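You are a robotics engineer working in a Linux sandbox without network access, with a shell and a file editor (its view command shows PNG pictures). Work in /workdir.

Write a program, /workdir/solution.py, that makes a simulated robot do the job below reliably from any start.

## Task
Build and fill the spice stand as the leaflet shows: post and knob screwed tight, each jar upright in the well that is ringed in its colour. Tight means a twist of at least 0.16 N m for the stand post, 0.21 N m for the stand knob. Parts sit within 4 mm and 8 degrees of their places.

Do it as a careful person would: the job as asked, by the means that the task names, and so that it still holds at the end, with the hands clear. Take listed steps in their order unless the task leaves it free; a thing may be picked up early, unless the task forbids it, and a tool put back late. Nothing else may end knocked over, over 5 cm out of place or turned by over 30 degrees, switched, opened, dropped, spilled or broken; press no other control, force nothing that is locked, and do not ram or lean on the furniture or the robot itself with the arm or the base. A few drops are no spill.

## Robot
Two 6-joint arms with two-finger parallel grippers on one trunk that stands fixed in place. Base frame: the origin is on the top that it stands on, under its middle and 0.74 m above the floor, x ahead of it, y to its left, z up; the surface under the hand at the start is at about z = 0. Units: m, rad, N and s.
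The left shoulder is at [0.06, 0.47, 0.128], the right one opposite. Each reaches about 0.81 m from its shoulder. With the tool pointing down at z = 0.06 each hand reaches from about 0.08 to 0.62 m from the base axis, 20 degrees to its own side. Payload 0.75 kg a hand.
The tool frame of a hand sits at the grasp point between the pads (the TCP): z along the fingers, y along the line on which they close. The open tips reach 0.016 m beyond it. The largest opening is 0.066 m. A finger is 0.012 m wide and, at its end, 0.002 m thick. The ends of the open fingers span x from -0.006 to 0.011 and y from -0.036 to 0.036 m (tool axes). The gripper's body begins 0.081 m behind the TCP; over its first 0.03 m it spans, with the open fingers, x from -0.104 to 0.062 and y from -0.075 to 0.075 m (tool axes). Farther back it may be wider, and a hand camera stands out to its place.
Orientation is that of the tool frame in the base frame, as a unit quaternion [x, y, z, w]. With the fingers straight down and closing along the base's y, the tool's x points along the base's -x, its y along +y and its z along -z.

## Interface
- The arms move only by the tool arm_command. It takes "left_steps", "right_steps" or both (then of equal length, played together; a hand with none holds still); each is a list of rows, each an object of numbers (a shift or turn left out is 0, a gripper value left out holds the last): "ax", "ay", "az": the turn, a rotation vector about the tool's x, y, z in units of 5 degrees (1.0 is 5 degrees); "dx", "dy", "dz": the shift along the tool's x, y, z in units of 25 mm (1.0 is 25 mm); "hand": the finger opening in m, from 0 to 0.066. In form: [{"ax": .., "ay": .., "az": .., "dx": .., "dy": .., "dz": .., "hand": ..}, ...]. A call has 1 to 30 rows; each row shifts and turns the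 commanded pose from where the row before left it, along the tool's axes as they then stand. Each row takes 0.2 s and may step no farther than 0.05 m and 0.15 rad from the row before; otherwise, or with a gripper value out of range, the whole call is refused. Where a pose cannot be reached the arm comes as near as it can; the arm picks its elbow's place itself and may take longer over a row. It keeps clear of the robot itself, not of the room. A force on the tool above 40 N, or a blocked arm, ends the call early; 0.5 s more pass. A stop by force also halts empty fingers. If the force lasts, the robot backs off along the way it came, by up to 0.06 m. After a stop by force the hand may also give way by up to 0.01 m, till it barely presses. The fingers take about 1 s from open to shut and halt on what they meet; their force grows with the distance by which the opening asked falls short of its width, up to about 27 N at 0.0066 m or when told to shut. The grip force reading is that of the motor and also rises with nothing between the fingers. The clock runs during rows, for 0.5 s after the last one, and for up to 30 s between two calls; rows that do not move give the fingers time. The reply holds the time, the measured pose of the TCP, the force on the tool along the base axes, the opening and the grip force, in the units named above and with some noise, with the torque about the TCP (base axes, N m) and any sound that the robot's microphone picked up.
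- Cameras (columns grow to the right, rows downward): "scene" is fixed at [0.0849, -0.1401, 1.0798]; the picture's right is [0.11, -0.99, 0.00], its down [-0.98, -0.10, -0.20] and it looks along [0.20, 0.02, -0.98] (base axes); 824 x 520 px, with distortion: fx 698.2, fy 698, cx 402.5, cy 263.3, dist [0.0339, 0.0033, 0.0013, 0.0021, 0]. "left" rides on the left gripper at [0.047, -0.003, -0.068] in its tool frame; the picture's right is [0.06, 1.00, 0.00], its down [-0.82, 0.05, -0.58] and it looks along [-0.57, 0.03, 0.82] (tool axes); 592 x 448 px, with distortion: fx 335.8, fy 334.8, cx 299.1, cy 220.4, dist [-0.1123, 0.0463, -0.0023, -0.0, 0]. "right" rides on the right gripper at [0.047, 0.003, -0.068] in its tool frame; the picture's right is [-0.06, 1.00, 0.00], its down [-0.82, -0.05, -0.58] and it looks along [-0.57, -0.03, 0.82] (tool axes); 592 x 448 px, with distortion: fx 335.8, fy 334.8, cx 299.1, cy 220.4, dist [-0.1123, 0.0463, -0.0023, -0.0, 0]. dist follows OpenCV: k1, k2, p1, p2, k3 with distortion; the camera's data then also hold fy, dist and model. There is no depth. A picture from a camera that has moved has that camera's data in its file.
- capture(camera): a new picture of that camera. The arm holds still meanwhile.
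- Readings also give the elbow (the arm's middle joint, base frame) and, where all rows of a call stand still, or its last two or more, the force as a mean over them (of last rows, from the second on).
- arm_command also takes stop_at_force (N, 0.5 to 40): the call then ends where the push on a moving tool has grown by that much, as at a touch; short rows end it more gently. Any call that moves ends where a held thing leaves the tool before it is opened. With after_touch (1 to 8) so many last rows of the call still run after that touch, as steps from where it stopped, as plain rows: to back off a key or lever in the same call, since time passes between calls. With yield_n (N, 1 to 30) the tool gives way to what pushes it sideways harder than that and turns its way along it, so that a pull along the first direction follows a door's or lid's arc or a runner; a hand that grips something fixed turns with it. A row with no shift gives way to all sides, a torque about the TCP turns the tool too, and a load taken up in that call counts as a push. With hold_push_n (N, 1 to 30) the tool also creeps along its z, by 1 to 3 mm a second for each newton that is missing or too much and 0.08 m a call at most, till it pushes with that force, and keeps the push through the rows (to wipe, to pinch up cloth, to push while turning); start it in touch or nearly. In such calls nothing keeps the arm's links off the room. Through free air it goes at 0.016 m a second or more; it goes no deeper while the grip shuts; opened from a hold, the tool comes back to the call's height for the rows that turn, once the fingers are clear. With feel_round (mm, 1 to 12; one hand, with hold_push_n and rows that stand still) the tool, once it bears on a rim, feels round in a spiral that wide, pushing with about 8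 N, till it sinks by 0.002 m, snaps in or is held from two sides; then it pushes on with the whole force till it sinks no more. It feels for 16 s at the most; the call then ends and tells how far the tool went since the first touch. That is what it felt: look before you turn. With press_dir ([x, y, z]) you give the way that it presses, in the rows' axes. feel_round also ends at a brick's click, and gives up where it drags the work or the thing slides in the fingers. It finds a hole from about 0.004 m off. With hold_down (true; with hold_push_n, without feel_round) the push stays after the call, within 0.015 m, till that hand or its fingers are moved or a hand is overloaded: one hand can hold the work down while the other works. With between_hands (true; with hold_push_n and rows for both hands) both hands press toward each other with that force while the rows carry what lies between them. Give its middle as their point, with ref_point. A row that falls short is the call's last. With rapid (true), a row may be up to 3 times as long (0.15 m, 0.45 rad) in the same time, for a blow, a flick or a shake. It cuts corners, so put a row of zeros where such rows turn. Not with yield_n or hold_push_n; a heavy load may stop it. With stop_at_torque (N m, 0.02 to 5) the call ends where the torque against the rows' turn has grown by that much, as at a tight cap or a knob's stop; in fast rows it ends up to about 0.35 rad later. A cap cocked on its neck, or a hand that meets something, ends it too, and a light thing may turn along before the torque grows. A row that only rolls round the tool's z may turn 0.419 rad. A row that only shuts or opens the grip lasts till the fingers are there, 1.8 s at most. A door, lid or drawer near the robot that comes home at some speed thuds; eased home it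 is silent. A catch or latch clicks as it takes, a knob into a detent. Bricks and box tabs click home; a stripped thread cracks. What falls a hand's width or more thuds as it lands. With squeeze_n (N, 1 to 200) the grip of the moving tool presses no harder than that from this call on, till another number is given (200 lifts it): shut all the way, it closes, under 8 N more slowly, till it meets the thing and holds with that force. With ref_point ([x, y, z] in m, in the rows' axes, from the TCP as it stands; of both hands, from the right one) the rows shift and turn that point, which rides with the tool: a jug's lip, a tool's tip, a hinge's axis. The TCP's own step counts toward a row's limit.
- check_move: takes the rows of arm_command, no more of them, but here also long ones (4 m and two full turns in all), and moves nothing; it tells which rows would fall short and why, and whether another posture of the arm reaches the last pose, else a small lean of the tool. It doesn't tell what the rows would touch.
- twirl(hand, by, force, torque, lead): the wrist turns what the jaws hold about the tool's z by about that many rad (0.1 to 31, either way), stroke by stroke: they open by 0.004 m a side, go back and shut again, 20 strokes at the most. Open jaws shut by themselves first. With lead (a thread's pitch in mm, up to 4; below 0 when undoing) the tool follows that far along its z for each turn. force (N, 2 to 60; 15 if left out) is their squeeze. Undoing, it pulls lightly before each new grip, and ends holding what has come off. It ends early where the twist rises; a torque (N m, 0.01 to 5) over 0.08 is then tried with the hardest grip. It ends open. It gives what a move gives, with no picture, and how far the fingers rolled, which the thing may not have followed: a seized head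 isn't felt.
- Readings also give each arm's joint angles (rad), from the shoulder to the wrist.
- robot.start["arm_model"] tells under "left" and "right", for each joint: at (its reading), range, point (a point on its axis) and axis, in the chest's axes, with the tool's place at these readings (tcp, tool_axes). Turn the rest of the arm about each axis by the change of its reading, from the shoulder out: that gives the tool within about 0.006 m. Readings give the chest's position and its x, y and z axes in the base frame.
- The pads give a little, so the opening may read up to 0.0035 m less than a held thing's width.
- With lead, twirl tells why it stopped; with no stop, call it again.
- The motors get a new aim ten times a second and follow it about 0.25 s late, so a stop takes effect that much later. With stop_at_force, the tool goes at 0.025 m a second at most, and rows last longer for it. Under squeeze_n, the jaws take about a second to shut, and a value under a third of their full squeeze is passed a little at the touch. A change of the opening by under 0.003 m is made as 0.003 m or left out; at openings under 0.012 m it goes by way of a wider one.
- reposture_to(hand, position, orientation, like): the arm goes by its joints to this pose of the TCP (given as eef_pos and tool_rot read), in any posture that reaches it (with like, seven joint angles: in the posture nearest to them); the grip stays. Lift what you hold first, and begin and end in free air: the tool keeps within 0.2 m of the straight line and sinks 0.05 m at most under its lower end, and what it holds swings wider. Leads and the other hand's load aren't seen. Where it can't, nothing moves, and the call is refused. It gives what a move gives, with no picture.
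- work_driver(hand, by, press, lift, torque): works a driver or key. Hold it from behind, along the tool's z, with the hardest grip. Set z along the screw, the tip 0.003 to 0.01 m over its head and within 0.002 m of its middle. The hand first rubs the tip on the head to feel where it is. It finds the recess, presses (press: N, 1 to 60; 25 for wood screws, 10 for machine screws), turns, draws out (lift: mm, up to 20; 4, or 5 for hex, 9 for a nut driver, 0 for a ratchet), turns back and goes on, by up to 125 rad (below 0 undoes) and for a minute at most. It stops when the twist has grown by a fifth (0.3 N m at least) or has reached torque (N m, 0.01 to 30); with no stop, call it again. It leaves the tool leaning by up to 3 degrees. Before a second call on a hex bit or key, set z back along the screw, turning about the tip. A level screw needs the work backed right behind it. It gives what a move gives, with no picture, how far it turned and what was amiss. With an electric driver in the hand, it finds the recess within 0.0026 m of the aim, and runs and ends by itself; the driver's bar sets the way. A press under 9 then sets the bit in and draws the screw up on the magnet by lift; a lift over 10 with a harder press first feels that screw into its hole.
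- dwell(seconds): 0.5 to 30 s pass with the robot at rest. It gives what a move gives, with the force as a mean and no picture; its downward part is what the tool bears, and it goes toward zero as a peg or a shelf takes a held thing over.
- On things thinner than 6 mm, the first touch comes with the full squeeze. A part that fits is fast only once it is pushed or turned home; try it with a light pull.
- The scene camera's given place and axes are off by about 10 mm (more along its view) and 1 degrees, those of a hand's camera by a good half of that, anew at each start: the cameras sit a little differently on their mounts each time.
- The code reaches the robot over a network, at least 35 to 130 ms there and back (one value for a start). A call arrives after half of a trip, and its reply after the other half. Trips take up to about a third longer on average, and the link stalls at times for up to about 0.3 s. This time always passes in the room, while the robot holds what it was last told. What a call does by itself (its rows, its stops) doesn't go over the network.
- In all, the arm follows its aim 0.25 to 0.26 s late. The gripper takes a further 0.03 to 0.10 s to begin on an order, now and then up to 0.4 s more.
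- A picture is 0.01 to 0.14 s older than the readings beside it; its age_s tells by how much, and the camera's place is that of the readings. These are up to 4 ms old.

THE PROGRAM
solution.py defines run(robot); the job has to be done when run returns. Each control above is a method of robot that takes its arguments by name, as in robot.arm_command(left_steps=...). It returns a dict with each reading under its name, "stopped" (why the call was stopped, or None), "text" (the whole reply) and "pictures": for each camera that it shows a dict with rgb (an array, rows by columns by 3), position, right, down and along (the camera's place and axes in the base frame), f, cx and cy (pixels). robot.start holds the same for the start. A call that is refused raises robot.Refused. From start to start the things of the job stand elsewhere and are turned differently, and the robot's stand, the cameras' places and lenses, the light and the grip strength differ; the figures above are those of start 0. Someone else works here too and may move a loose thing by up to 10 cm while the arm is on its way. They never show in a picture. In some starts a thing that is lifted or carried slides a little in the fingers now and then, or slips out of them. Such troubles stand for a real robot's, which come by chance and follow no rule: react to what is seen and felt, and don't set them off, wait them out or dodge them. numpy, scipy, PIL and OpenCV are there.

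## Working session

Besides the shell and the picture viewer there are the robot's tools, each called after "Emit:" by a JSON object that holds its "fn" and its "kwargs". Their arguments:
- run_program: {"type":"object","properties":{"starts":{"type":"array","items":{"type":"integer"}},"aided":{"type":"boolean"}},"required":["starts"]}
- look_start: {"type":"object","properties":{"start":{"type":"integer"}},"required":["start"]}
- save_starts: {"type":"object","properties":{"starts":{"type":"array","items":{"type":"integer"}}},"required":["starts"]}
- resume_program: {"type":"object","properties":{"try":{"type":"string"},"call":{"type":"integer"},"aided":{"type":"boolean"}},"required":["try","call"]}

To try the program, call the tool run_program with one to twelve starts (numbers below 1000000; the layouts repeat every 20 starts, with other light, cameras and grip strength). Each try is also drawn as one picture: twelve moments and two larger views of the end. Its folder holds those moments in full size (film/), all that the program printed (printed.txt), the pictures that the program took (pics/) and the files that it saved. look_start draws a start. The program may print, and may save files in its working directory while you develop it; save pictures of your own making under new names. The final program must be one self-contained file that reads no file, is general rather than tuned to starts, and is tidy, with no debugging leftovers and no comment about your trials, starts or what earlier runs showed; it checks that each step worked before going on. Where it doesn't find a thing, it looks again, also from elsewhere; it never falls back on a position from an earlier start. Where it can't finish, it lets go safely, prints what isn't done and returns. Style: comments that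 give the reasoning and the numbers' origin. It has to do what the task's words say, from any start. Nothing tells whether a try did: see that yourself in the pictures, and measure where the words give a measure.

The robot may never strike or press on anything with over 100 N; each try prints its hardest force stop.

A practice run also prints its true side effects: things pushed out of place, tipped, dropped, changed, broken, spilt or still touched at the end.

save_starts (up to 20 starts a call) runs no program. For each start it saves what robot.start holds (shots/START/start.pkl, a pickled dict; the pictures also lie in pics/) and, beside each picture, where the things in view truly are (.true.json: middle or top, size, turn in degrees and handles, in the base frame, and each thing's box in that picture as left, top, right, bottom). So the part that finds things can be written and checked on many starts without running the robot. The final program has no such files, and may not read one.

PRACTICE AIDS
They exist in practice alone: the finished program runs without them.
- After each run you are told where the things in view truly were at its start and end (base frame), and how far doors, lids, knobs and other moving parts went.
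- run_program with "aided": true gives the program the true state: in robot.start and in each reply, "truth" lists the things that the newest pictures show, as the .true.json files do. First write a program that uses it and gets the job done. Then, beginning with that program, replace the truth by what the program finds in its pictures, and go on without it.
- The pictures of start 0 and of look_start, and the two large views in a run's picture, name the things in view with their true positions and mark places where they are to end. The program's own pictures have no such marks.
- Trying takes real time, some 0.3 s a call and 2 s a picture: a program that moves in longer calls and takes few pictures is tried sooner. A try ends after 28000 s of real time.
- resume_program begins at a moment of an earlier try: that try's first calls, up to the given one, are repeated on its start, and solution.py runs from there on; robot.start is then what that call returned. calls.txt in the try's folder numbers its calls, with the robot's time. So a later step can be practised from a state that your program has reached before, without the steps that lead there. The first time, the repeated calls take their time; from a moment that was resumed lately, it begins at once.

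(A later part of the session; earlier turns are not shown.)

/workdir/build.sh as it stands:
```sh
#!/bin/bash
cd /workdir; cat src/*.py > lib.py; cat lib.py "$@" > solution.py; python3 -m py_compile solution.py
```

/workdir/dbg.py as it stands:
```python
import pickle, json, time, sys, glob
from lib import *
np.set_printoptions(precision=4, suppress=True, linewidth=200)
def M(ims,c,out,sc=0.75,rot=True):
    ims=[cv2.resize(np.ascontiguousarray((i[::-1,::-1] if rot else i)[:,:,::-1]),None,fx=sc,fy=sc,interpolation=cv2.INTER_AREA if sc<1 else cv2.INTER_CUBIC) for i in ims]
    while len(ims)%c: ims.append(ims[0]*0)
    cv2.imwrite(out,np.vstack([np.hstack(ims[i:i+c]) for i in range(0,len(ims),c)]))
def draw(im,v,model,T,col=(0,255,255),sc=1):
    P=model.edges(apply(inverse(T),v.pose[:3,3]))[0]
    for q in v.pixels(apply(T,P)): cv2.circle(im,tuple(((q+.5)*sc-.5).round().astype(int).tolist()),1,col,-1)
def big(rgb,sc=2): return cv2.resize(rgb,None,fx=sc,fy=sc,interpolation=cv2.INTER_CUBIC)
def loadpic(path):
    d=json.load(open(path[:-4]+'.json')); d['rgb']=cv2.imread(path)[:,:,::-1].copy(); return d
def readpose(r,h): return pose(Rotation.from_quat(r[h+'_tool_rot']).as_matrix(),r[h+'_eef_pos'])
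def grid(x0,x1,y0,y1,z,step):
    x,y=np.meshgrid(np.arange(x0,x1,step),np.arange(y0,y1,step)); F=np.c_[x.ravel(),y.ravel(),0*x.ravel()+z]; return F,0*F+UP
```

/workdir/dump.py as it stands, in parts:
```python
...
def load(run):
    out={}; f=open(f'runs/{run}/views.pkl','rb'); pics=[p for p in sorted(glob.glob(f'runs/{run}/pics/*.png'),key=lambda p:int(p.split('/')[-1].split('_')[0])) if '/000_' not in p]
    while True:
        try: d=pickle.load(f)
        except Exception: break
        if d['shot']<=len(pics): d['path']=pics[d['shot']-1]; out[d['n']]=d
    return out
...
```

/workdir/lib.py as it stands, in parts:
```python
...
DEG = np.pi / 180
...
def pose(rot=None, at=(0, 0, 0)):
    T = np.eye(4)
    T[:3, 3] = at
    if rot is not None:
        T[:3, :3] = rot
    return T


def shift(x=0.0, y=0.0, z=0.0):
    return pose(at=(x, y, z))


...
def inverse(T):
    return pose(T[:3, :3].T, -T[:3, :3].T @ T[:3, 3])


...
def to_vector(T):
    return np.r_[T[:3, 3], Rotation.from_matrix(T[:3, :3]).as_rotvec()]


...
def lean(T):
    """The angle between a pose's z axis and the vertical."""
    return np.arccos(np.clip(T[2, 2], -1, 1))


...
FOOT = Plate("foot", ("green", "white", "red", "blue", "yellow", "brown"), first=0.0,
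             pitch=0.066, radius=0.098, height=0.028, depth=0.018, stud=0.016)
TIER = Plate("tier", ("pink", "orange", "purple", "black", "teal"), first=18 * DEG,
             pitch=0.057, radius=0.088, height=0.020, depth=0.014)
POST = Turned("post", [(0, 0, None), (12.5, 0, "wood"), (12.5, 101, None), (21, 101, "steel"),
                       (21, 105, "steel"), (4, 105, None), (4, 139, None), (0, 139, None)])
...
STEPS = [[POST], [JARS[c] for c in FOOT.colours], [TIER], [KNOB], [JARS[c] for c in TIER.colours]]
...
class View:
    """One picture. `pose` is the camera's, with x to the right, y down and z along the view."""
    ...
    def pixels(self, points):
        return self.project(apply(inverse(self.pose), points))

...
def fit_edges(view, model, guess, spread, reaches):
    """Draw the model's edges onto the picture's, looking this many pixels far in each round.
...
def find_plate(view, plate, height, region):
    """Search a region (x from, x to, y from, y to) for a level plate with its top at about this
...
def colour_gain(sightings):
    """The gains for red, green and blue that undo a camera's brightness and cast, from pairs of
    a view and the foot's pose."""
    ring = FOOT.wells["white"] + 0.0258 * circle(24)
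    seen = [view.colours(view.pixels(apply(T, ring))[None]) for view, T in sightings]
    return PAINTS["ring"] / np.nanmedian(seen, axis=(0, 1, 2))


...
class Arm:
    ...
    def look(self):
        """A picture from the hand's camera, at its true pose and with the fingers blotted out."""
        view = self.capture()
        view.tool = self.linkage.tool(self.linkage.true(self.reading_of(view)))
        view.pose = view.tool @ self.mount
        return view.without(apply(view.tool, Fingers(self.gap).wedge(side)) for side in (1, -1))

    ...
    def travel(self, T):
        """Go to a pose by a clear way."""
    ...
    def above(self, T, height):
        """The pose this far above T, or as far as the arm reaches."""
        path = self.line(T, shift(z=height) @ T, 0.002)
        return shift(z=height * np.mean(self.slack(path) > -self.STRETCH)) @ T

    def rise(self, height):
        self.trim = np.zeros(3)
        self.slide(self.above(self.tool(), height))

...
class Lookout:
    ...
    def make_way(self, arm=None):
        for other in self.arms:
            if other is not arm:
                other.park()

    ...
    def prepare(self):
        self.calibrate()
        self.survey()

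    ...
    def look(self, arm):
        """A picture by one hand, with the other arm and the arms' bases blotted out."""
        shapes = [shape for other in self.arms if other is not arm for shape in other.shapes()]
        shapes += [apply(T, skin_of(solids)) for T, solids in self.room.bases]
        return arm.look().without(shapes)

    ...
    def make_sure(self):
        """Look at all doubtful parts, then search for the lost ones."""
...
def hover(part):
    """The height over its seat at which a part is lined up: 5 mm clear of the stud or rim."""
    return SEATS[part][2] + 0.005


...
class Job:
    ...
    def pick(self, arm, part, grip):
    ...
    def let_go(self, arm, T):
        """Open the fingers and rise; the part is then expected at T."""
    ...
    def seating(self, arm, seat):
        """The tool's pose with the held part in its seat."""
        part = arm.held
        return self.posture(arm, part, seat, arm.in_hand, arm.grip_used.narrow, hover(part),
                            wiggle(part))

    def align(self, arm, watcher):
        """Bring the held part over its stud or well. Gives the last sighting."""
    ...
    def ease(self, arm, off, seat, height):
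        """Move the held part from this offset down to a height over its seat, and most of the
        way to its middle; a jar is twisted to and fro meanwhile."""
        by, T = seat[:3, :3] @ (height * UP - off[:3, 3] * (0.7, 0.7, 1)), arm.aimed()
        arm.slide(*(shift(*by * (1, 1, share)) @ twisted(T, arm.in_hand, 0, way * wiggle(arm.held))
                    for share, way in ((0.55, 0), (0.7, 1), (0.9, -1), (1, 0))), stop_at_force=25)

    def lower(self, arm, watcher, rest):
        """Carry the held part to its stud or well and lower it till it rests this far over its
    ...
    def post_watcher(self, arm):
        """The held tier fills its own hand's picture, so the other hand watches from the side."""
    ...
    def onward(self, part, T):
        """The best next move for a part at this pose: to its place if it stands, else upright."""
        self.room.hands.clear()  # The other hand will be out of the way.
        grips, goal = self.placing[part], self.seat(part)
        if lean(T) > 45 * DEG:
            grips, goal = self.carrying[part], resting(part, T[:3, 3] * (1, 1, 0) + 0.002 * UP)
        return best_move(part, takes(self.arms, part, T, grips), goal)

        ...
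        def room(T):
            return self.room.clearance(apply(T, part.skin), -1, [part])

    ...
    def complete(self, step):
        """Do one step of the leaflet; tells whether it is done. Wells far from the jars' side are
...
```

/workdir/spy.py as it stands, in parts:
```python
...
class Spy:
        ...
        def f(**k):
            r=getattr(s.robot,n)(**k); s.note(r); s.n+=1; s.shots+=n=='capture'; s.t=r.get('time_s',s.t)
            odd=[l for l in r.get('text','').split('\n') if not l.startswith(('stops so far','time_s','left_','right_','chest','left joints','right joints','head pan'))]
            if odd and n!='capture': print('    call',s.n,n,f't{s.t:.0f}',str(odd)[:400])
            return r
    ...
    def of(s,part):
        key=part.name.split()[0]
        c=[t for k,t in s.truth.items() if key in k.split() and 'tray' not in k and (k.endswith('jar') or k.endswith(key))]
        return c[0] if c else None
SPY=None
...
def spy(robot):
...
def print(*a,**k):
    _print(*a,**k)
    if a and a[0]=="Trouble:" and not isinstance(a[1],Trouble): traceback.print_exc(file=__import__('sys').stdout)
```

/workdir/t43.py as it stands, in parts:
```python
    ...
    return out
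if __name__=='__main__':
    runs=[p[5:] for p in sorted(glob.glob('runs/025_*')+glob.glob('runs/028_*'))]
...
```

Emit:
{"fn": "run_program", "kwargs": {"starts": [202,208,209], "aided": true}}

```text
start 202: the program ran to its end; ended at 1237 s after 739 calls; force stops 0; side effects: none; picture: runs/030_start202/film.png
truly, at the start (base frame, m): spice stand foot middle [0.332, -0.112, 0.022], turned -86.0 degrees; spice tier middle [0.335, -0.446, 0.014], turned -56.0 degrees; green oregano jar middle [0.311, 0.172, 0.042], turned 3.0 degrees; white sea salt jar middle [0.226, 0.232, 0.042], turned 10.0 degrees; red paprika jar middle [0.396, 0.112, 0.042], turned 17.0 degrees; blue thyme jar middle [0.289, 0.315, 0.042], turned 24.0 degrees; yellow mustard jar middle [0.374, 0.255, 0.042], turned 3.0 degrees; brown cumin jar middle [0.247, 0.09, 0.042], turned 10.0 degrees; orange cayenne jar middle [0.215, 0.303, 0.042], turned 17.0 degrees; purple sage jar middle [0.322, 0.101, 0.042], turned 24.0 degrees; black allspice jar middle [0.237, 0.161, 0.042], turned 3.0 degrees; teal parsley jar middle [0.363, 0.326, 0.042], turned 10.0 degrees; pink ginger jar middle [0.3, 0.243, 0.042], turned 17.0 degrees; stand post middle [0.368, -0.3, 0.074], turned -81.0 degrees; stand knob middle [0.26, -0.317, 0.023], turned -81.0 degrees; spice leaflet middle [0.603, -0.099, 0.133], turned -88.0 degrees
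truly, at the end (base frame, m): spice stand foot middle [0.325, -0.114, 0.022], turned -82.0 degrees; spice tier middle [0.325, -0.114, 0.143], turned -82.0 degrees; green oregano jar middle [0.336, -0.179, 0.048], turned -37.0 degrees; white sea salt jar middle [0.386, -0.139, 0.048], turned -12.0 degrees; blue thyme jar middle [0.317, -0.05, 0.048], turned -32.0 degrees; yellow mustard jar middle [0.264, -0.091, 0.048], turned -95.0 degrees; brown cumin jar middle [0.275, -0.154, 0.048], turned -30.0 degrees; orange cayenne jar middle [0.383, -0.105, 0.176], turned -90.0 degrees; purple sage jar middle [0.336, -0.059, 0.176], turned -7.0 degrees; black allspice jar middle [0.275, -0.088, 0.176], turned -14.0 degrees; teal parsley jar middle [0.284, -0.152, 0.176], turned -80.0 degrees; pink ginger jar middle [0.35, -0.166, 0.176], turned -44.0 degrees; stand knob middle [0.325, -0.114, 0.172], turned -83.0 degrees; cream parts tray middle [0.329, -0.407, 0.01], turned -81.0 degrees; pale blue jar tray middle [0.305, 0.208, 0.006], turned -81.0 degrees

start 208: the program ran to its end; ended at 1298 s after 752 calls; force stops 0; side effects: none; picture: runs/030_start208/film.png
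truly, at the start (base frame, m): spice stand foot middle [0.332, -0.112, 0.022], turned -86.0 degrees; spice tier middle [0.339, -0.444, 0.014], turned -64.0 degrees; green oregano jar middle [0.315, 0.163, 0.042], turned -1.0 degrees; white sea salt jar middle [0.234, 0.228, 0.042], turned 6.0 degrees; red paprika jar middle [0.396, 0.098, 0.042], turned 13.0 degrees; blue thyme jar middle [0.302, 0.307, 0.042], turned 20.0 degrees; yellow mustard jar middle [0.383, 0.242, 0.042], turned -1.0 degrees; brown cumin jar middle [0.247, 0.085, 0.042], turned 6.0 degrees; orange cayenne jar middle [0.227, 0.3, 0.042], turned 13.0 degrees; purple sage jar middle [0.321, 0.092, 0.042], turned 20.0 degrees; black allspice jar middle [0.24, 0.157, 0.042], turned -1.0 degrees; teal parsley jar middle [0.377, 0.313, 0.042], turned 6.0 degrees; pink ginger jar middle [0.309, 0.235, 0.042], turned 13.0 degrees; stand post middle [0.393, -0.303, 0.074], turned -89.0 degrees; pale blue jar tray middle [0.312, 0.199, 0.006], turned -85.0 degrees; spice leaflet middle [0.602, -0.1, 0.133], turned -86.0 degrees
truly, at the end (base frame, m): spice stand foot middle [0.331, -0.111, 0.022], turned -86.0 degrees; spice tier middle [0.332, -0.11, 0.143], turned -85.0 degrees; green oregano jar middle [0.336, -0.176, 0.048], turned -60.0 degrees; white sea salt jar middle [0.39, -0.139, 0.048], turned 22.0 degrees; blue thyme jar middle [0.328, -0.046, 0.048], turned -40.0 degrees; yellow mustard jar middle [0.273, -0.083, 0.048], turned -16.0 degrees; brown cumin jar middle [0.276, -0.146, 0.048], turned -38.0 degrees; orange cayenne jar middle [0.389, -0.105, 0.176], turned -92.0 degrees; purple sage jar middle [0.344, -0.054, 0.176], turned 7.0 degrees; black allspice jar middle [0.283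, -0.082, 0.176], turned -31.0 degrees; teal parsley jar middle [0.289, -0.147, 0.176], turned -114.0 degrees; pink ginger jar middle [0.354, -0.162, 0.176], turned -77.0 degrees; stand knob middle [0.331, -0.111, 0.172], turned -91.0 degrees; cream parts tray middle [0.339, -0.404, 0.01], turned -89.0 degrees; pale blue jar tray middle [0.312, 0.199, 0.006], turned -85.0 degrees

start 209: the program ran to its end; ended at 1221 s after 761 calls; force stops 0; side effects: none; picture: runs/030_start209/film.png
truly, at the start (base frame, m): spice stand foot middle [0.332, -0.112, 0.022], turned -86.0 degrees; spice tier middle [0.339, -0.449, 0.014], turned -64.0 degrees; green oregano jar middle [0.332, 0.162, 0.042], turned 1.0 degrees; white sea salt jar middle [0.249, 0.225, 0.042], turned 8.0 degrees; red paprika jar middle [0.415, 0.099, 0.042], turned 15.0 degrees; blue thyme jar middle [0.315, 0.305, 0.042], turned 22.0 degrees; yellow mustard jar middle [0.398, 0.242, 0.042], turned 1.0 degrees; brown cumin jar middle [0.266, 0.082, 0.042], turned 8.0 degrees; orange cayenne jar middle [0.241, 0.296, 0.042], turned 15.0 degrees; purple sage jar middle [0.34, 0.09, 0.042], turned 22.0 degrees; black allspice jar middle [0.257, 0.153, 0.042], turned 1.0 degrees; teal parsley jar middle [0.39, 0.313, 0.042], turned 8.0 degrees; pink ginger jar middle [0.323, 0.233, 0.042], turned 15.0 degrees; stand post middle [0.392, -0.308, 0.074], turned -89.0 degrees; stand knob middle [0.282, -0.31, 0.023], turned -89.0 degrees; pale blue jar tray middle [0.328, 0.197, 0.006], turned -83.0 degrees
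truly, at the end (base frame, m): spice stand foot middle [0.33, -0.112, 0.022], turned -85.0 degrees; spice tier middle [0.331, -0.112, 0.143], turned -83.0 degrees; green oregano jar middle [0.336, -0.177, 0.048], turned -42.0 degrees; white sea salt jar middle [0.389, -0.141, 0.048], turned -6.0 degrees; blue thyme jar middle [0.326, -0.047, 0.048], turned -24.0 degrees; yellow mustard jar middle [0.27, -0.085, 0.048], turned 47.0 degrees; brown cumin jar middle [0.276, -0.149, 0.048], turned -36.0 degrees; orange cayenne jar middle [0.388, -0.105, 0.176], turned -32.0 degrees; purple sage jar middle [0.342, -0.057, 0.176], turned -8.0 degrees; black allspice jar middle [0.281, -0.085, 0.176], turned -29.0 degrees; teal parsley jar middle [0.29, -0.15, 0.176], turned -68.0 degrees; pink ginger jar middle [0.355, -0.163, 0.176], turned -17.0 degrees; stand knob middle [0.33, -0.112, 0.172], turned -90.0 degrees; cream parts tray middle [0.339, -0.409, 0.01], turned -89.0 degrees; pale blue jar tray middle [0.328, 0.197, 0.006], turned -83.0 degrees
```

```bash
cd /workdir && cat > pp.py <<'E'
from dbg import *
def shots(run):
    calls=[l.split() for l in open(f'runs/{run}/calls.txt')]
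    caps=[(int(c[0]),float(c[1])) for c in calls if c[3]=='capture']
    pics=[p for p in sorted(glob.glob(f'runs/{run}/pics/*.png'),key=lambda p:int(p.split('/')[-1].split('_')[0])) if '/000_' not in p]
    assert len(caps)==len(pics),(len(caps),len(pics))
    return {n:(t,p) for (n,t),p in zip(caps,pics)}
def sheet(run,a,b,cols=5,sc=0.45,every=1,crop=None):
    S=shots(run); ims=[]
    for n in [n for n in S if a<=n<=b][::every]:
        im=loadpic(S[n][1])['rgb']; im=np.ascontiguousarray(im[crop] if crop else im); cv2.putText(im,f"{n} {S[n][1].split('_')[-1][0]}",(5,30),0,1,(0,255,255),2); ims.append(im)
    M(ims,cols,'v_a.png',sc,False)
if __name__=='__main__':
    sheet(sys.argv[1],*map(int,sys.argv[2:5]),*map(float,sys.argv[5:6]),*map(int,sys.argv[6:]))
E
./build.sh; python3 pp.py 029_start202 445 540 6 0.4; sed -n 455,524p runs/029_start202/calls.txt | awk '{printf "%s:%s%s ",$1,$2,substr($4,1,1)}'
```

```text
455:787.5a 456:787.7c 457:788.7a 458:791.3a 459:791.4c 460:792.6a 461:795.0a 462:798.9a 463:800.6a 464:800.7c 465:802.5a 466:804.1a 467:804.2c 468:805.8a 469:805.9c 470:808.0a 471:808.1c 472:809.9a 473:810.0c 474:811.4a 475:811.5c 476:813.2a 477:813.3c 478:815.9a 479:816.0c 480:817.2a 481:818.4a 482:818.5c 483:820.8a 484:820.9c 485:822.5a 486:822.5c 487:824.6a 488:824.7c 489:826.5a 490:826.5c 491:828.3a 492:828.4c 493:830.0a 494:831.2a 495:831.3c 496:832.5a 497:833.9a 498:835.3a 499:835.4c 500:836.4a 501:836.5c 502:838.5a 503:838.6c 504:840.7a 505:840.8c 506:842.6a 507:842.7c 508:844.5a 509:844.6c 510:846.0a 511:847.2a 512:848.6a 513:848.7c 514:850.3a 515:850.4c 516:852.0a 517:852.1c 518:854.8a 519:854.9c 520:856.7a 521:856.8c 522:858.6a 523:859.7d 524:860.8d 
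```

View /workdir/v_a.png

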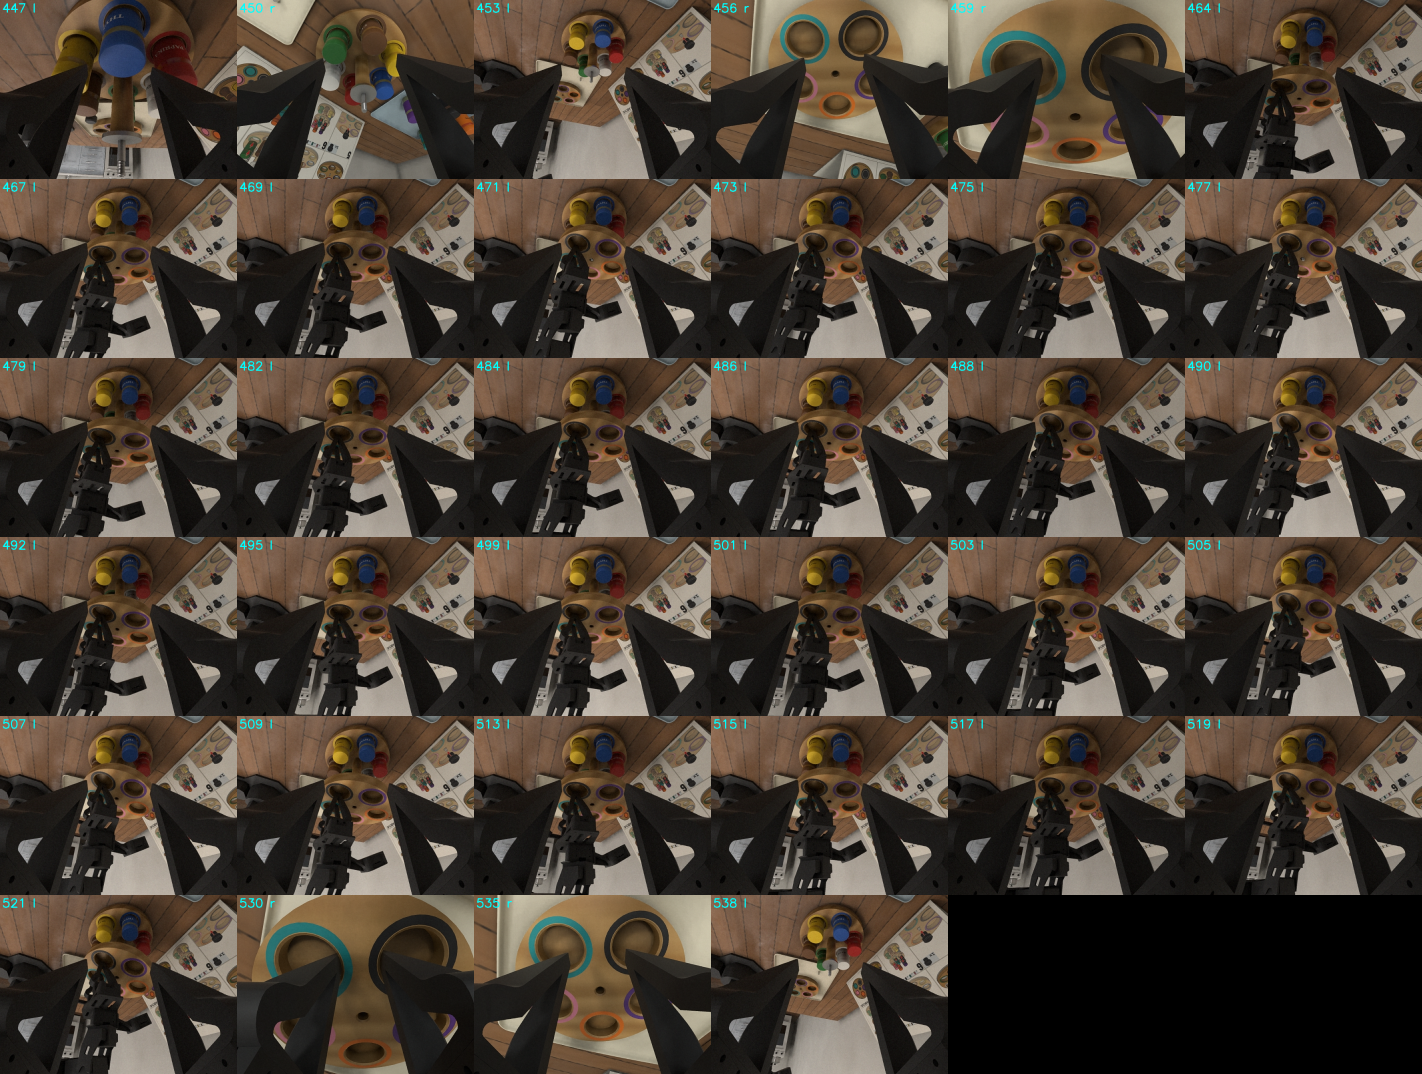

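```bash
cd /workdir && cat > t48.py <<'E'
from pp import *
run=sys.argv[1]; n0=int(sys.argv[2]); a,b=int(sys.argv[3]),int(sys.argv[4]); show=list(map(int,sys.argv[5:]))
S=shots(run); p=loadpic(S[n0][1]); v=View(p); f=find_plate(v,FOOT,0.028,(0.15,0.5,-0.3,0.1)); g=colour_gain([(v,f.pose)]); print(f.hits,g)
ims=[]; T=None
for n in [n for n in S if a<=n<=b]:
    p=loadpic(S[n][1]); v=View(p,g)
    ft=fit_edges(v,FOOT,f.pose,[0.005,0.005,0.002,0.008,0.008,0.05],(10,5,3,1.5))
    seat=ft.pose@shift(z=0.125)
    t=max((fit_edges(v,TIER,seat@shift(x,y,z),[0.005]*3+[0.05]*3,(16,8,4,2,1.5)) for z in np.arange(0,0.07,0.008) for x in (-0.008,0,0.008) for y in (-0.008,0,0.008)),key=lambda f:f.hits)
    o=inverse(seat)@t.pose
    print(n,'foot',ft.hits,(to_vector(inverse(f.pose)@ft.pose)*np.r_[[1000]*3,[1/DEG]*3]).round(1),'tier',t.hits,(seat[:3,:3]@o[:3,3]*1000).round(1),(to_vector(o)[3:]/DEG).round(1))
    if n in show:
        im=big(p['rgb'],3); draw(im,v,TIER,t.pose,sc=3); c=(v.pixels(t.pose[:3,3])*3).astype(int)
        cv2.drawMarker(im,tuple(c.tolist()),(255,255,0),0,12); im=np.ascontiguousarray(im[max(c[1]-420,0):c[1]+230,c[0]-325:c[0]+325][::-1,::-1]); im=cv2.resize(im,(650,650))
        cv2.putText(im,str(n),(5,30),0,1,(0,255,255),2); ims.append(np.clip(im*1.4,0,255).astype(np.uint8))
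M(ims,3,'v_a.png',0.7,False)
E
python3 t48.py 029_start202 453 464 521 467 469 473 475 477 488
```

```text
149 [1.6186 2.1439 2.2962]
464 foot 118 [-1.2  0.  -0.1 -0.   0.   0. ] tier 114 [-6.7 -5.8 63.2] [-2.6 -0.1  2.9]
467 foot 87 [-1.1  0.2 -0.4 -0.   0.   0.1] tier 105 [ 0.2 -2.2 36.8] [-0.6 -0.2  2.8]
469 foot 77 [-1.2  0.2 -0.   0.   0.   0.1] tier 106 [ 0.1 -1.5 27.2] [-0.8 -0.   2.7]
471 foot 55 [-1.1  0.3 -0.4 -0.  -0.   0.1] tier 68 [-3.2  0.5 15.2] [6.8 0.9 1. ]
473 foot 55 [-1.1  0.4 -0.1 -0.  -0.1  0.3] tier 75 [-3.2  1.  13.7] [7.5 1.  0.2]
475 foot 69 [-1.1  0.7 -0.4 -0.  -0.   0.1] tier 92 [-0.3 -3.5  8.3] [7.  0.8 1.4]
477 foot 63 [-0.9  0.9 -0.5 -0.   0.   0.2] tier 74 [-0.4 -2.7  7.6] [7.1 1.9 0.7]
479 foot 103 [-1.1  0.7 -0.5  0.   0.   0.1] tier 91 [-2.6 -1.3 48.8] [3.3 3.1 1.4]
482 foot 93 [-1.2  0.4 -0.6 -0.1  0.1  0. ] tier 102 [ 0.4 -2.1 39.1] [0.5 1.  2.5]
484 foot 75 [-1.1  0.4 -0.4 -0.  -0.   0. ] tier 113 [-1.3  0.  31.8] [1.4 1.8 2.1]
486 foot 71 [-1.1  0.5 -0.5 -0.   0.   0.1] tier 81 [-0.8 -0.3 27.3] [1.4 1.7 2.1]
488 foot 63 [-1.1  0.5 -0.4 -0.   0.   0.2] tier 85 [-2.3 -3.5 18.1] [12.2  1.1  0.7]
490 foot 62 [-1.1  0.5 -0.5 -0.  -0.   0.1] tier 65 [-6.7  2.2 23.8] [11.3  3.2 -1.2]
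492 foot 96 [-1.3  0.5 -0.3 -0.   0.   0.1] tier 85 [-2.  -1.5 47.1] [8.  3.7 0.9]
495 foot 90 [-1.2  0.5 -0.4 -0.   0.   0. ] tier 102 [ 0.   1.5 37.9] [-2.8  1.8  2.6]
499 foot 89 [-1.3  0.4 -0.4 -0.1 -0.  -0. ] tier 77 [-0.8 -3.2 37.9] [0.3 0.5 3.1]
501 foot 90 [-1.4  0.5 -0.3 -0.   0.   0.1] tier 119 [ 0.2 -1.4 38.7] [0.7 0.9 3. ]
503 foot 77 [-1.3  0.6 -0.3  0.   0.   0.1] tier 103 [-0.3 -0.6 27.5] [0.4 0.8 2.8]
505 foot 61 [-1.2  0.5 -0.3 -0.  -0.   0.1] tier 77 [-3.9 -0.2 20.7] [10.5  2.1  1.8]
507 foot 63 [-1.2  0.6 -0.3 -0.  -0.   0.2] tier 62 [-3.2 -3.2 19. ] [11.9  2.5  1.2]
509 foot 97 [-1.2  0.6 -0.5 -0.1  0.   0.1] tier 67 [-1.4 -2.2 44. ] [5.3 2.8 1.9]
513 foot 83 [-1.4  0.6 -0.6 -0.  -0.  -0. ] tier 110 [-0.9  0.6 38.5] [-0.3  1.1  2.7]
515 foot 71 [-1.4  0.6 -0.4 -0.   0.  -0. ] tier 92 [ 0.6 -2.3 27.2] [0.  0.7 2.8]
517 foot 75 [-1.5  0.6 -0.1 -0.  -0.   0.1] tier 131 [-0.5 -0.2 25.7] [-0.2  1.2  2.4]
519 foot 61 [-1.4  0.7 -0.3 -0.  -0.   0.1] tier 80 [-2.3 -3.  18.7] [10.   2.1  2. ]
521 foot 56 [-1.4  0.6 -0.5 -0.  -0.   0.1] tier 71 [-3.4 -2.7 19.8] [11.4  2.1  0.5]
```

View /workdir/v_a.png

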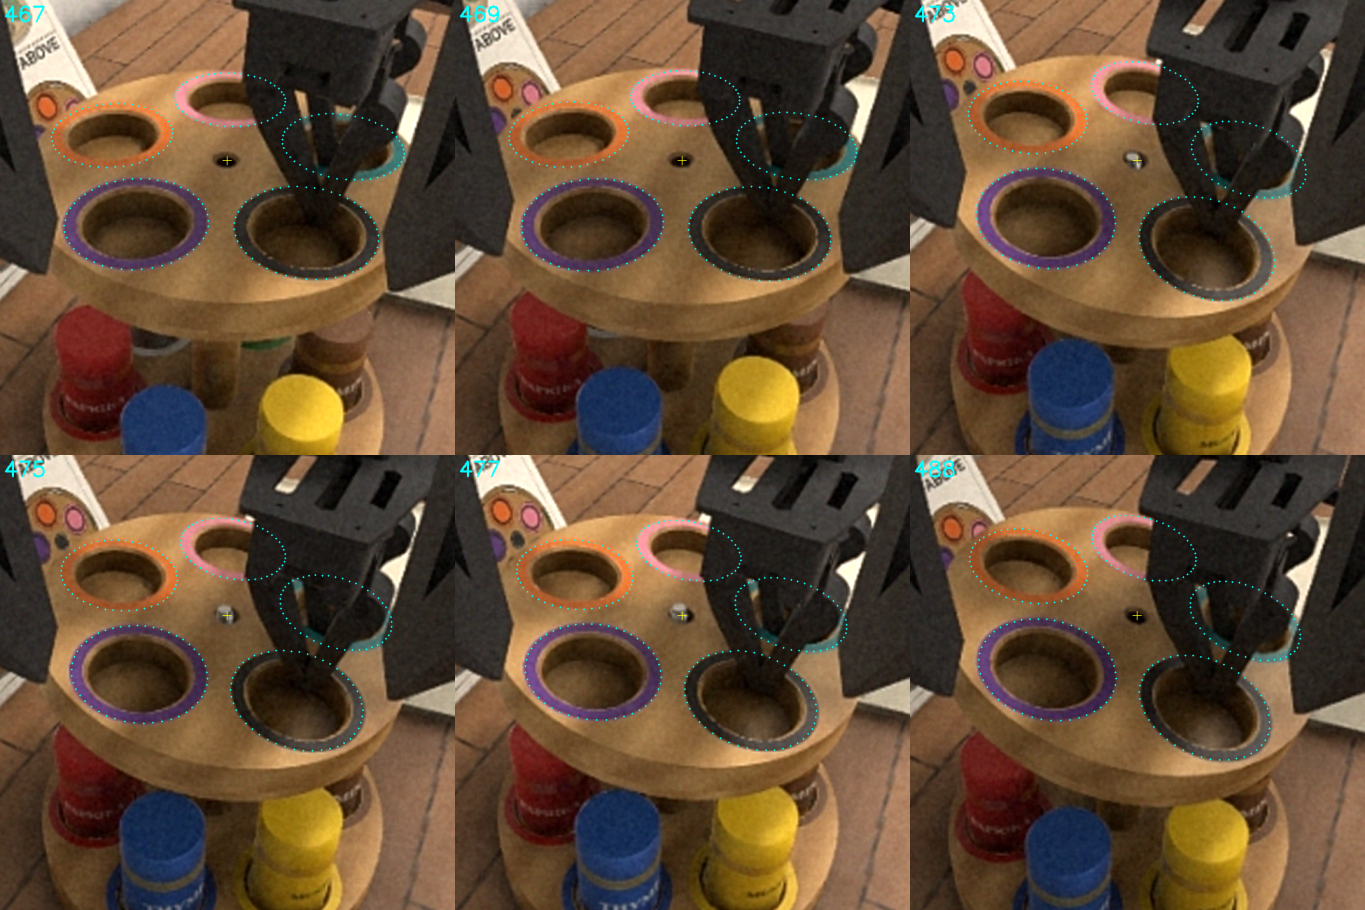

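```bash
cd /workdir && for d in runs/02[3-8]_* runs/030_*; do python3 - "$d" <<'E'
import sys,re
d=sys.argv[1]; on=False; o=[]
for l in open(d+'/log.txt'):
    if l.startswith('['): on=' lower ' in l and tier if 'pick' not in l else False
    if ' pick ' in l: tier='tier' in l
    m=re.search(r'sight off \[\s*(\S+)\s+(\S+)\s+(\S+)\s*\] (\S+) deg F \[(.*)\]',l)
    if on and m: o.append(f'({float(m[1]):.1f},{float(m[2]):.1f},{float(m[3]):.0f}|{float(m[4]):.0f}°|{float(m[5].split(",")[2]):.0f}N)')
    if on and 'stopped' in l: o.append('STOP')
if o: print(d[5:8],d[-3:],*o[1:][-8:])
E
done
```

```text
023 104 (0.6,-0.4,38|0°|0N) (-0.4,0.0,29|0°|0N) (-0.3,0.4,1|2°|1N)
023 111 (0.7,-0.4,39|1°|-0N) (0.8,-0.8,30|1°|1N) (-3.0,-0.6,21|12°|18N) (-3.3,-0.5,21|14°|22N) (0.8,1.1,47|4°|-6N) (0.1,0.7,40|1°|1N) (-0.3,-0.3,29|1°|0N) (0.8,0.3,1|1°|6N)
023 113 (-0.3,0.5,39|0°|1N) (-0.2,0.2,31|0°|1N) (-0.3,-0.5,0|2°|13N)
023 115 (-1.7,2.0,37|0°|-0N) (-0.5,0.4,36|1°|-2N) (0.7,-1.0,26|0°|0N) (0.7,-1.3,0|0°|1N)
023 116 (-0.9,-0.1,40|1°|2N) (-0.4,0.8,26|1°|1N) (-1.0,-0.1,10|2°|1N) (-1.1,-0.2,6|2°|1N) (-2.7,-0.1,46|2°|-7N) (-0.3,0.2,38|0°|1N) (0.4,-0.7,22|1°|1N) (0.4,-0.9,0|0°|3N)
023 117 (-0.0,0.7,37|2°|1N) (-0.7,0.1,29|0°|0N) (-0.4,0.2,2|3°|13N)
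023 119 (-0.1,0.6,36|1°|2N) (-0.4,-0.0,26|0°|1N) (0.1,-0.5,0|0°|2N)
024 113 (-0.1,0.1,39|0°|2N) (-0.1,0.0,27|0°|1N) (-0.1,-0.7,1|0°|0N)
025 120 (0.4,0.1,38|0°|-0N) (0.4,-0.2,30|0°|0N) (-0.0,-1.0,26|0°|0N) (0.3,-0.3,0|0°|7N)
025 121 (-0.1,0.1,38|0°|1N) (-0.1,0.5,32|0°|-1N) (0.0,0.8,29|0°|-0N) (-0.7,-0.4,0|1°|11N)
025 122 (-0.3,-0.4,38|0°|0N) (0.4,-0.5,29|0°|1N) (-0.6,-0.7,-0|0°|5N)
025 123 (-0.5,0.6,38|0°|1N) (-0.4,-0.3,27|0°|-1N) (-0.3,-0.7,0|1°|6N)
025 124 (1.3,-0.8,40|0°|0N) (-1.0,-0.5,37|0°|0N) (-0.6,0.7,32|0°|2N) (-0.3,0.7,26|0°|0N) (-0.6,0.6,2|2°|1N)
025 125 (0.3,-0.2,38|0°|0N) (-0.4,0.0,28|0°|-0N) (-0.3,0.4,1|2°|1N)
025 126 (0.5,-0.0,40|0°|0N) (0.2,-1.5,26|0°|0N) (0.5,-0.4,1|2°|3N)
025 127 (0.6,0.6,41|0°|0N) (-0.2,0.0,28|0°|1N) (-0.1,0.1,0|0°|8N)
026 128 (0.3,0.8,36|1°|0N) (-0.1,0.2,28|1°|0N) (-0.7,0.2,17|3°|-0N) (-0.4,0.2,0|3°|23N)
026 129 (-0.3,-0.9,37|0°|1N) (-0.7,-0.1,25|1°|0N) (0.1,0.4,0|0°|3N)
026 130 (-0.3,1.2,38|0°|1N) (-0.1,0.2,41|0°|1N) (-0.0,0.3,28|0°|1N) (-0.0,0.7,1|0°|11N)
026 131 (-0.8,0.7,39|0°|0N) (0.1,1.0,42|0°|-5N) (-0.3,0.1,25|0°|2N) (-0.6,-0.0,1|2°|9N)
026 132 (0.7,-1.7,37|0°|0N) (-0.4,1.0,42|0°|1N) (-0.2,0.8,42|0°|-4N) (0.1,0.1,26|1°|1N) (-0.2,0.1,2|1°|6N)
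026 133 (-1.2,2.1,37|0°|1N) (0.1,-1.2,37|1°|1N) (0.7,-0.2,40|0°|1N) (0.7,-0.3,27|0°|2N) (0.9,-0.9,0|0°|10N)
027 128 (1.3,0.2,37|0°|-0N) (-0.7,0.5,42|0°|-1N) (0.1,-0.7,25|1°|1N) (0.7,-0.2,0|0°|4N)
027 129 (0.4,-0.5,37|0°|1N) (0.5,-0.4,28|0°|1N) (0.5,-0.7,0|0°|6N)
027 130 (-0.6,-0.3,38|0°|1N) (-0.3,0.7,30|0°|0N) (-0.9,-0.1,24|0°|2N) (-0.4,0.3,1|1°|2N)
027 133 (-3.4,1.5,37|1°|1N) (0.7,-1.3,39|0°|1N) (0.4,-0.6,36|0°|1N) (0.7,-0.2,26|0°|1N) (0.6,-0.6,4|0°|0N) (0.7,-0.6,0|1°|10N)
028 134 (3.6,-1.9,38|1°|1N) (0.8,-0.7,38|0°|2N) (-0.6,-0.1,28|1°|1N) (-0.5,0.0,1|1°|2N)
028 135 (0.7,-0.0,40|1°|0N) (0.8,0.6,30|1°|1N) (0.4,-0.2,25|1°|1N) (1.2,-0.3,0|0°|3N)
028 136 (0.2,0.1,38|0°|-1N) (-0.1,0.1,28|1°|2N) (-0.6,-0.8,10|1°|1N) (-0.7,-0.1,1|2°|15N)
028 137 (0.2,1.1,42|0°|1N) (-0.4,-0.1,37|1°|2N) (-0.8,0.1,27|0°|0N) (-0.5,0.2,-0|0°|14N)
028 138 (-0.3,1.2,37|1°|-0N) (0.0,-0.1,38|0°|-0N) (0.1,-0.2,29|0°|2N) (0.5,-1.4,2|0°|1N)
028 139 (0.7,-0.8,38|0°|1N) (-0.6,-0.2,38|0°|-2N) (-0.5,0.5,26|0°|1N) (-0.7,-0.1,6|1°|0N) (-0.7,-0.1,1|4°|15N)
028 148 (-1.0,1.5,35|0°|-0N) (-0.6,-0.2,40|0°|-0N) (0.7,0.7,27|0°|1N) (0.7,0.4,1|0°|7N)
028 149 (1.2,-0.3,38|0°|0N) (-0.3,-0.2,39|0°|-1N) (-0.1,-0.1,26|0°|1N) (-0.4,-0.4,0|0°|5N)
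030 202 (0.8,-0.6,38|1°|1N) (0.0,0.2,38|1°|0N) (-0.9,0.1,27|1°|1N) (-0.9,0.3,0|1°|3N)
030 208 (0.4,-0.9,39|0°|-0N) (-0.1,0.3,40|0°|-0N) (-0.1,0.5,28|0°|0N) (-0.4,0.2,1|2°|5N)
030 209 (0.4,0.8,38|0°|-0N) (0.0,0.4,29|0°|-0N) (-1.1,0.2,3|5°|4N)
```

```bash
cd /workdir && cat > x11.py <<'E'

# repeated tier insertions with a deliberate bias
def run(robot):
    robot=spy(robot); job=Job(robot); STEPS[:]=[[POST]]
    try:
        job.lookout.prepare(); job.complete([POST]); rng=np.random.default_rng(1)
        sight=Job.sight; bias=np.zeros(3)
        def biased(self,arm,w):
            off,seat=sight(self,arm,w); off[:3,3]+=seat[:3,:3].T@bias; return off,seat
        Job.sight=biased
        for trial in range(20):
            job.room.stand.discard(TIER)
            job.lookout.make_sure()
            _,arm,grip=job.onward(TIER,job.places[TIER]); job.lookout.make_way(arm); w=job.post_watcher(arm)
            job.pick(arm,TIER,grip)
            if trial%2==0:
                a=(trial//2)*72*DEG; bias[:]=(0.001+0.0008*(trial>=10))*np.array([np.cos(a),np.sin(a),0])
            mode=('long','short')[trial%2]
            arm.travel(arm.above(job.seating(arm,job.seat(TIER)),hover(TIER)+0.025)) if trial==0 else None
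            off,seat=job.align(arm,w); rec=[]; goal=0.028
            for k in range(9):
                before=off[2,3]; o=off.copy()
                if mode=='short' and before<0.029: o[:2,3]=0
                job.ease(arm,o,seat,goal); off,seat=job.sight(arm,w)
                F=arm.reply[arm.side+'_contact_force']
                rec.append(f'({off[0,3]*1000:.1f},{off[1,3]*1000:.1f},{off[2,3]*1000:.0f}|{lean(off)/DEG:.0f}°|{F[2]:.0f}N)')
                if off[2,3]<0.003 or lean(off)>4*DEG or off[2,3]>min(0.0322,before-0.001): break
                goal=(-0.002 if mode=='long' else max(off[2,3]-0.007,-0.001)) if off[2,3]<0.029 else off[2,3]-0.004
            if off[2,3]>0.03:
                print('TRIAL',trial,mode,(bias*1000).round(1)[:2],*rec,'MISSED'); arm.rise(0.012); b=bias.copy(); bias[:]=0
                job.lower(arm,w,0.0); bias[:]=b
            job.let_go(arm,job.seat(TIER)); job.lookout.look(w)
            t=SPY.of(TIER); print('TRIAL',trial,mode,(bias*1000).round(1)[:2],*rec,'->',t['centre'][2],t['tilt'],t['yaw'])
    except Exception: traceback.print_exc(file=__import__('sys').stdout)
    print('END',SPY.n,SPY.t,SPY.shots,time.process_time())
E
./build.sh spy.py x11.py
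```

```text
(no output)
```

Emit:
{"fn": "run_program", "kwargs": {"starts": [202,111], "aided": true}}

```text
start 202: the program ran to its end; ended at 653 s after 415 calls; force stops 0; side effects: none; picture: runs/031_start202/film.png
truly, at the start (base frame, m): spice stand foot middle [0.332, -0.112, 0.022], turned -86.0 degrees; spice tier middle [0.335, -0.446, 0.014], turned -56.0 degrees; green oregano jar middle [0.311, 0.172, 0.042], turned 3.0 degrees; white sea salt jar middle [0.226, 0.232, 0.042], turned 10.0 degrees; red paprika jar middle [0.396, 0.112, 0.042], turned 17.0 degrees; blue thyme jar middle [0.289, 0.315, 0.042], turned 24.0 degrees; yellow mustard jar middle [0.374, 0.255, 0.042], turned 3.0 degrees; brown cumin jar middle [0.247, 0.09, 0.042], turned 10.0 degrees; orange cayenne jar middle [0.215, 0.303, 0.042], turned 17.0 degrees; purple sage jar middle [0.322, 0.101, 0.042], turned 24.0 degrees; black allspice jar middle [0.237, 0.161, 0.042], turned 3.0 degrees; teal parsley jar middle [0.363, 0.326, 0.042], turned 10.0 degrees; pink ginger jar middle [0.3, 0.243, 0.042], turned 17.0 degrees; stand post middle [0.368, -0.3, 0.074], turned -81.0 degrees; stand knob middle [0.26, -0.317, 0.023], turned -81.0 degrees; spice leaflet middle [0.603, -0.099, 0.133], turned -88.0 degrees
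truly, at the end (base frame, m): spice stand foot middle [0.332, -0.112, 0.022], turned -87.0 degrees; spice tier middle [0.332, -0.113, 0.143], turned -83.0 degrees; green oregano jar middle [0.311, 0.172, 0.042], turned 3.0 degrees; white sea salt jar middle [0.226, 0.232, 0.042], turned 10.0 degrees; red paprika jar middle [0.396, 0.112, 0.042], turned 17.0 degrees; blue thyme jar middle [0.289, 0.315, 0.042], turned 24.0 degrees; yellow mustard jar middle [0.374, 0.255, 0.042], turned 3.0 degrees; brown cumin jar middle [0.247, 0.09, 0.042], turned 10.0 degrees; orange cayenne jar middle [0.215, 0.303, 0.042], turned 17.0 degrees; purple sage jar middle [0.322, 0.101, 0.042], turned 24.0 degrees; black allspice jar middle [0.237, 0.161, 0.042], turned 3.0 degrees; teal parsley jar middle [0.363, 0.326, 0.042], turned 10.0 degrees; pink ginger jar middle [0.3, 0.243, 0.042], turned 17.0 degrees; stand post middle [0.332, -0.112, 0.098], turned -67.0 degrees; stand knob middle [0.26, -0.317, 0.023], turned -81.0 degrees; spice leaflet middle [0.603, -0.099, 0.133], turned -88.0 degrees

start 111: the program ran to its end; ended at 911 s after 630 calls; force stops 0; side effects: spice tier is still touched; picture: runs/031_start111/film.png
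truly, at the start (base frame, m): spice stand foot middle [0.332, -0.112, 0.022], turned -86.0 degrees; spice tier middle [0.342, -0.442, 0.014], turned -59.0 degrees; green oregano jar middle [0.337, 0.128, 0.042], turned -6.0 degrees; white sea salt jar middle [0.262, 0.2, 0.042], turned 1.0 degrees; red paprika jar middle [0.412, 0.055, 0.042], turned 8.0 degrees; blue thyme jar middle [0.337, 0.272, 0.042], turned 15.0 degrees; yellow mustard jar middle [0.412, 0.199, 0.042], turned -6.0 degrees; brown cumin jar middle [0.262, 0.056, 0.042], turned 1.0 degrees; orange cayenne jar middle [0.262, 0.272, 0.042], turned 8.0 degrees; purple sage jar middle [0.337, 0.056, 0.042], turned 15.0 degrees; black allspice jar middle [0.262, 0.128, 0.042], turned -6.0 degrees; teal parsley jar middle [0.412, 0.271, 0.042], turned 1.0 degrees; pink ginger jar middle [0.337, 0.2, 0.042], turned 8.0 degrees; stand post middle [0.383, -0.297, 0.074], turned -84.0 degrees; stand knob middle [0.273, -0.308, 0.023], turned -84.0 degrees; spice leaflet middle [0.598, -0.019, 0.133], turned -88.0 degrees
truly, at the end (base frame, m): spice stand foot middle [0.332, -0.112, 0.022], turned -87.0 degrees; spice tier middle [0.333, -0.112, 0.182], turned -84.0 degrees; green oregano jar middle [0.337, 0.128, 0.042], turned -6.0 degrees; white sea salt jar middle [0.262, 0.2, 0.042], turned 1.0 degrees; red paprika jar middle [0.412, 0.055, 0.042], turned 8.0 degrees; blue thyme jar middle [0.337, 0.272, 0.042], turned 15.0 degrees; yellow mustard jar middle [0.412, 0.199, 0.042], turned -6.0 degrees; brown cumin jar middle [0.262, 0.056, 0.042], turned 1.0 degrees; orange cayenne jar middle [0.262, 0.272, 0.042], turned 8.0 degrees; purple sage jar middle [0.337, 0.056, 0.042], turned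 15.0 degrees; black allspice jar middle [0.262, 0.128, 0.042], turned -6.0 degrees; teal parsley jar middle [0.412, 0.271, 0.042], turned 1.0 degrees; stand post middle [0.332, -0.112, 0.098], turned -52.0 degrees; stand knob middle [0.273, -0.308, 0.023], turned -84.0 degrees; spice leaflet middle [0.598, -0.019, 0.133], turned -88.0 degrees; pale blue jar tray middle [0.337, 0.164, 0.006], turned -90.0 degrees
```

```bash
cd /workdir && for s in 202 111; do grep -E 'TRIAL|Trouble|Error' runs/031_start$s/log.txt | cut -c1-220; done
```

```text
TRIAL 0 long [1. 0.] (-0.4,0.0,28|0°|1N) (0.1,-0.2,1|1°|6N) -> 0.143 0 -84.0
TRIAL 1 short [1. 0.] (-0.2,-0.1,30|0°|-0N) (0.3,-0.2,26|0°|0N) (0.1,-0.1,20|0°|7N) (0.3,-0.2,14|2°|2N) (0.4,-0.2,7|2°|1N) (0.5,-0.0,1|2°|3N) -> 0.143 0 -84.0
TRIAL 2 long [0.3 1. ] (0.2,0.3,28|1°|-2N) (0.2,0.1,2|1°|1N) -> 0.143 0 -84.0
TRIAL 3 short [0.3 1. ] (-0.2,0.4,28|1°|1N) (-0.4,0.4,22|1°|1N) (0.0,0.6,20|1°|3N) (0.2,0.8,13|1°|1N) (-0.2,0.6,4|1°|0N) (-0.3,0.8,0|1°|7N) -> 0.143 0 -84.0
TRIAL 4 long [-0.8  0.6] (-0.4,0.0,29|0°|2N) (-0.0,-0.2,25|0°|2N) (-0.4,-0.6,1|2°|13N) -> 0.143 0 -84.0
TRIAL 5 short [-0.8  0.6] (-1.0,-0.8,27|0°|0N) (-1.1,-0.8,20|0°|-0N) (-0.7,-1.0,14|0°|-0N) (-0.9,-0.9,9|1°|0N) (-0.5,-0.7,1|1°|6N) -> 0.143 0 -84.0
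TRIAL 6 long [-0.8 -0.6] (1.0,-0.1,29|0°|1N) (0.4,-0.2,26|0°|-0N) (3.0,-2.1,21|12°|24N) -> 0.163 1 -84.0
    raise Trouble(f"the fingers stand {arm.gap * 1000:.0f} mm apart: "
<run_path>.Trouble: the fingers stand 0 mm apart: they don't hold the tier
TRIAL 0 long [1. 0.] (0.1,0.7,27|0°|1N) (-0.5,0.4,0|0°|6N) -> 0.143 0 -84.0
TRIAL 1 short [1. 0.] (0.3,1.2,29|1°|0N) (0.1,0.6,20|0°|1N) (0.5,0.3,14|1°|0N) (-0.3,0.5,9|0°|0N) (-0.1,0.6,3|0°|1N) -> 0.143 0 -84.0
TRIAL 2 long [0.3 1. ] (0.1,0.7,28|1°|0N) (0.2,0.8,0|0°|7N) -> 0.143 0 -84.0
TRIAL 3 short [0.3 1. ] (-0.2,0.5,27|1°|-1N) (-0.4,0.9,22|0°|-1N) (-0.1,0.9,20|0°|5N) (-0.2,0.5,6|0°|-3N) (-0.1,0.4,2|0°|-0N) -> 0.143 0 -84.0
TRIAL 4 long [-0.8  0.6] (-0.0,-0.1,29|1°|1N) (0.1,-0.7,25|1°|0N) (-0.5,-0.2,1|1°|3N) -> 0.143 0 -84.0
TRIAL 5 short [-0.8  0.6] (-1.1,-0.1,30|0°|0N) (-0.7,-0.3,25|0°|0N) (-0.7,-0.2,20|1°|0N) (-0.2,-0.6,12|0°|0N) (-0.1,-1.1,2|0°|-0N) -> 0.143 0 -84.0
TRIAL 6 long [-0.8 -0.6] (0.3,-0.4,27|1°|1N) (1.1,-1.1,0|0°|6N) -> 0.143 0 -84.0
TRIAL 7 short [-0.8 -0.6] (0.1,-0.1,32|0°|0N) (-0.0,-0.1,30|0°|0N) (0.3,-0.1,26|0°|0N) (0.2,-0.3,20|0°|4N) (0.4,0.1,12|3°|2N) (0.1,-0.0,6|3°|2N) (0.2,-0.1,1|3°|9N) -> 0.143 0 -83.0
TRIAL 8 long [ 0.3 -1. ] (-0.0,0.2,29|0°|0N) (0.2,-0.1,25|1°|0N) (0.3,-0.5,3|2°|1N) (0.4,-0.3,1|3°|12N) -> 0.143 0 -85.0
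TRIAL 9 short [ 0.3 -1. ] (0.3,-0.6,28|0°|1N) (0.4,-0.4,22|0°|0N) (0.4,-0.5,21|1°|4N) (0.5,-0.8,21|1°|5N) -> 0.163 1 -84.0
TRIAL 10 long [ 1.8 -0. ] (0.1,1.0,29|1°|-0N) (0.1,0.9,27|1°|-1N) (0.6,0.8,1|3°|4N) -> 0.143 0 -85.0
TRIAL 11 short [ 1.8 -0. ] (-0.1,0.5,28|0°|0N) (-0.3,0.7,23|0°|0N) (-0.1,0.8,20|1°|5N) (1.2,1.8,20|4°|12N) -> 0.143 0 -84.0
    raise Trouble(f"the {part.name} can't be brought over its place")
<run_path>.Trouble: the tier can't be brought over its place
```

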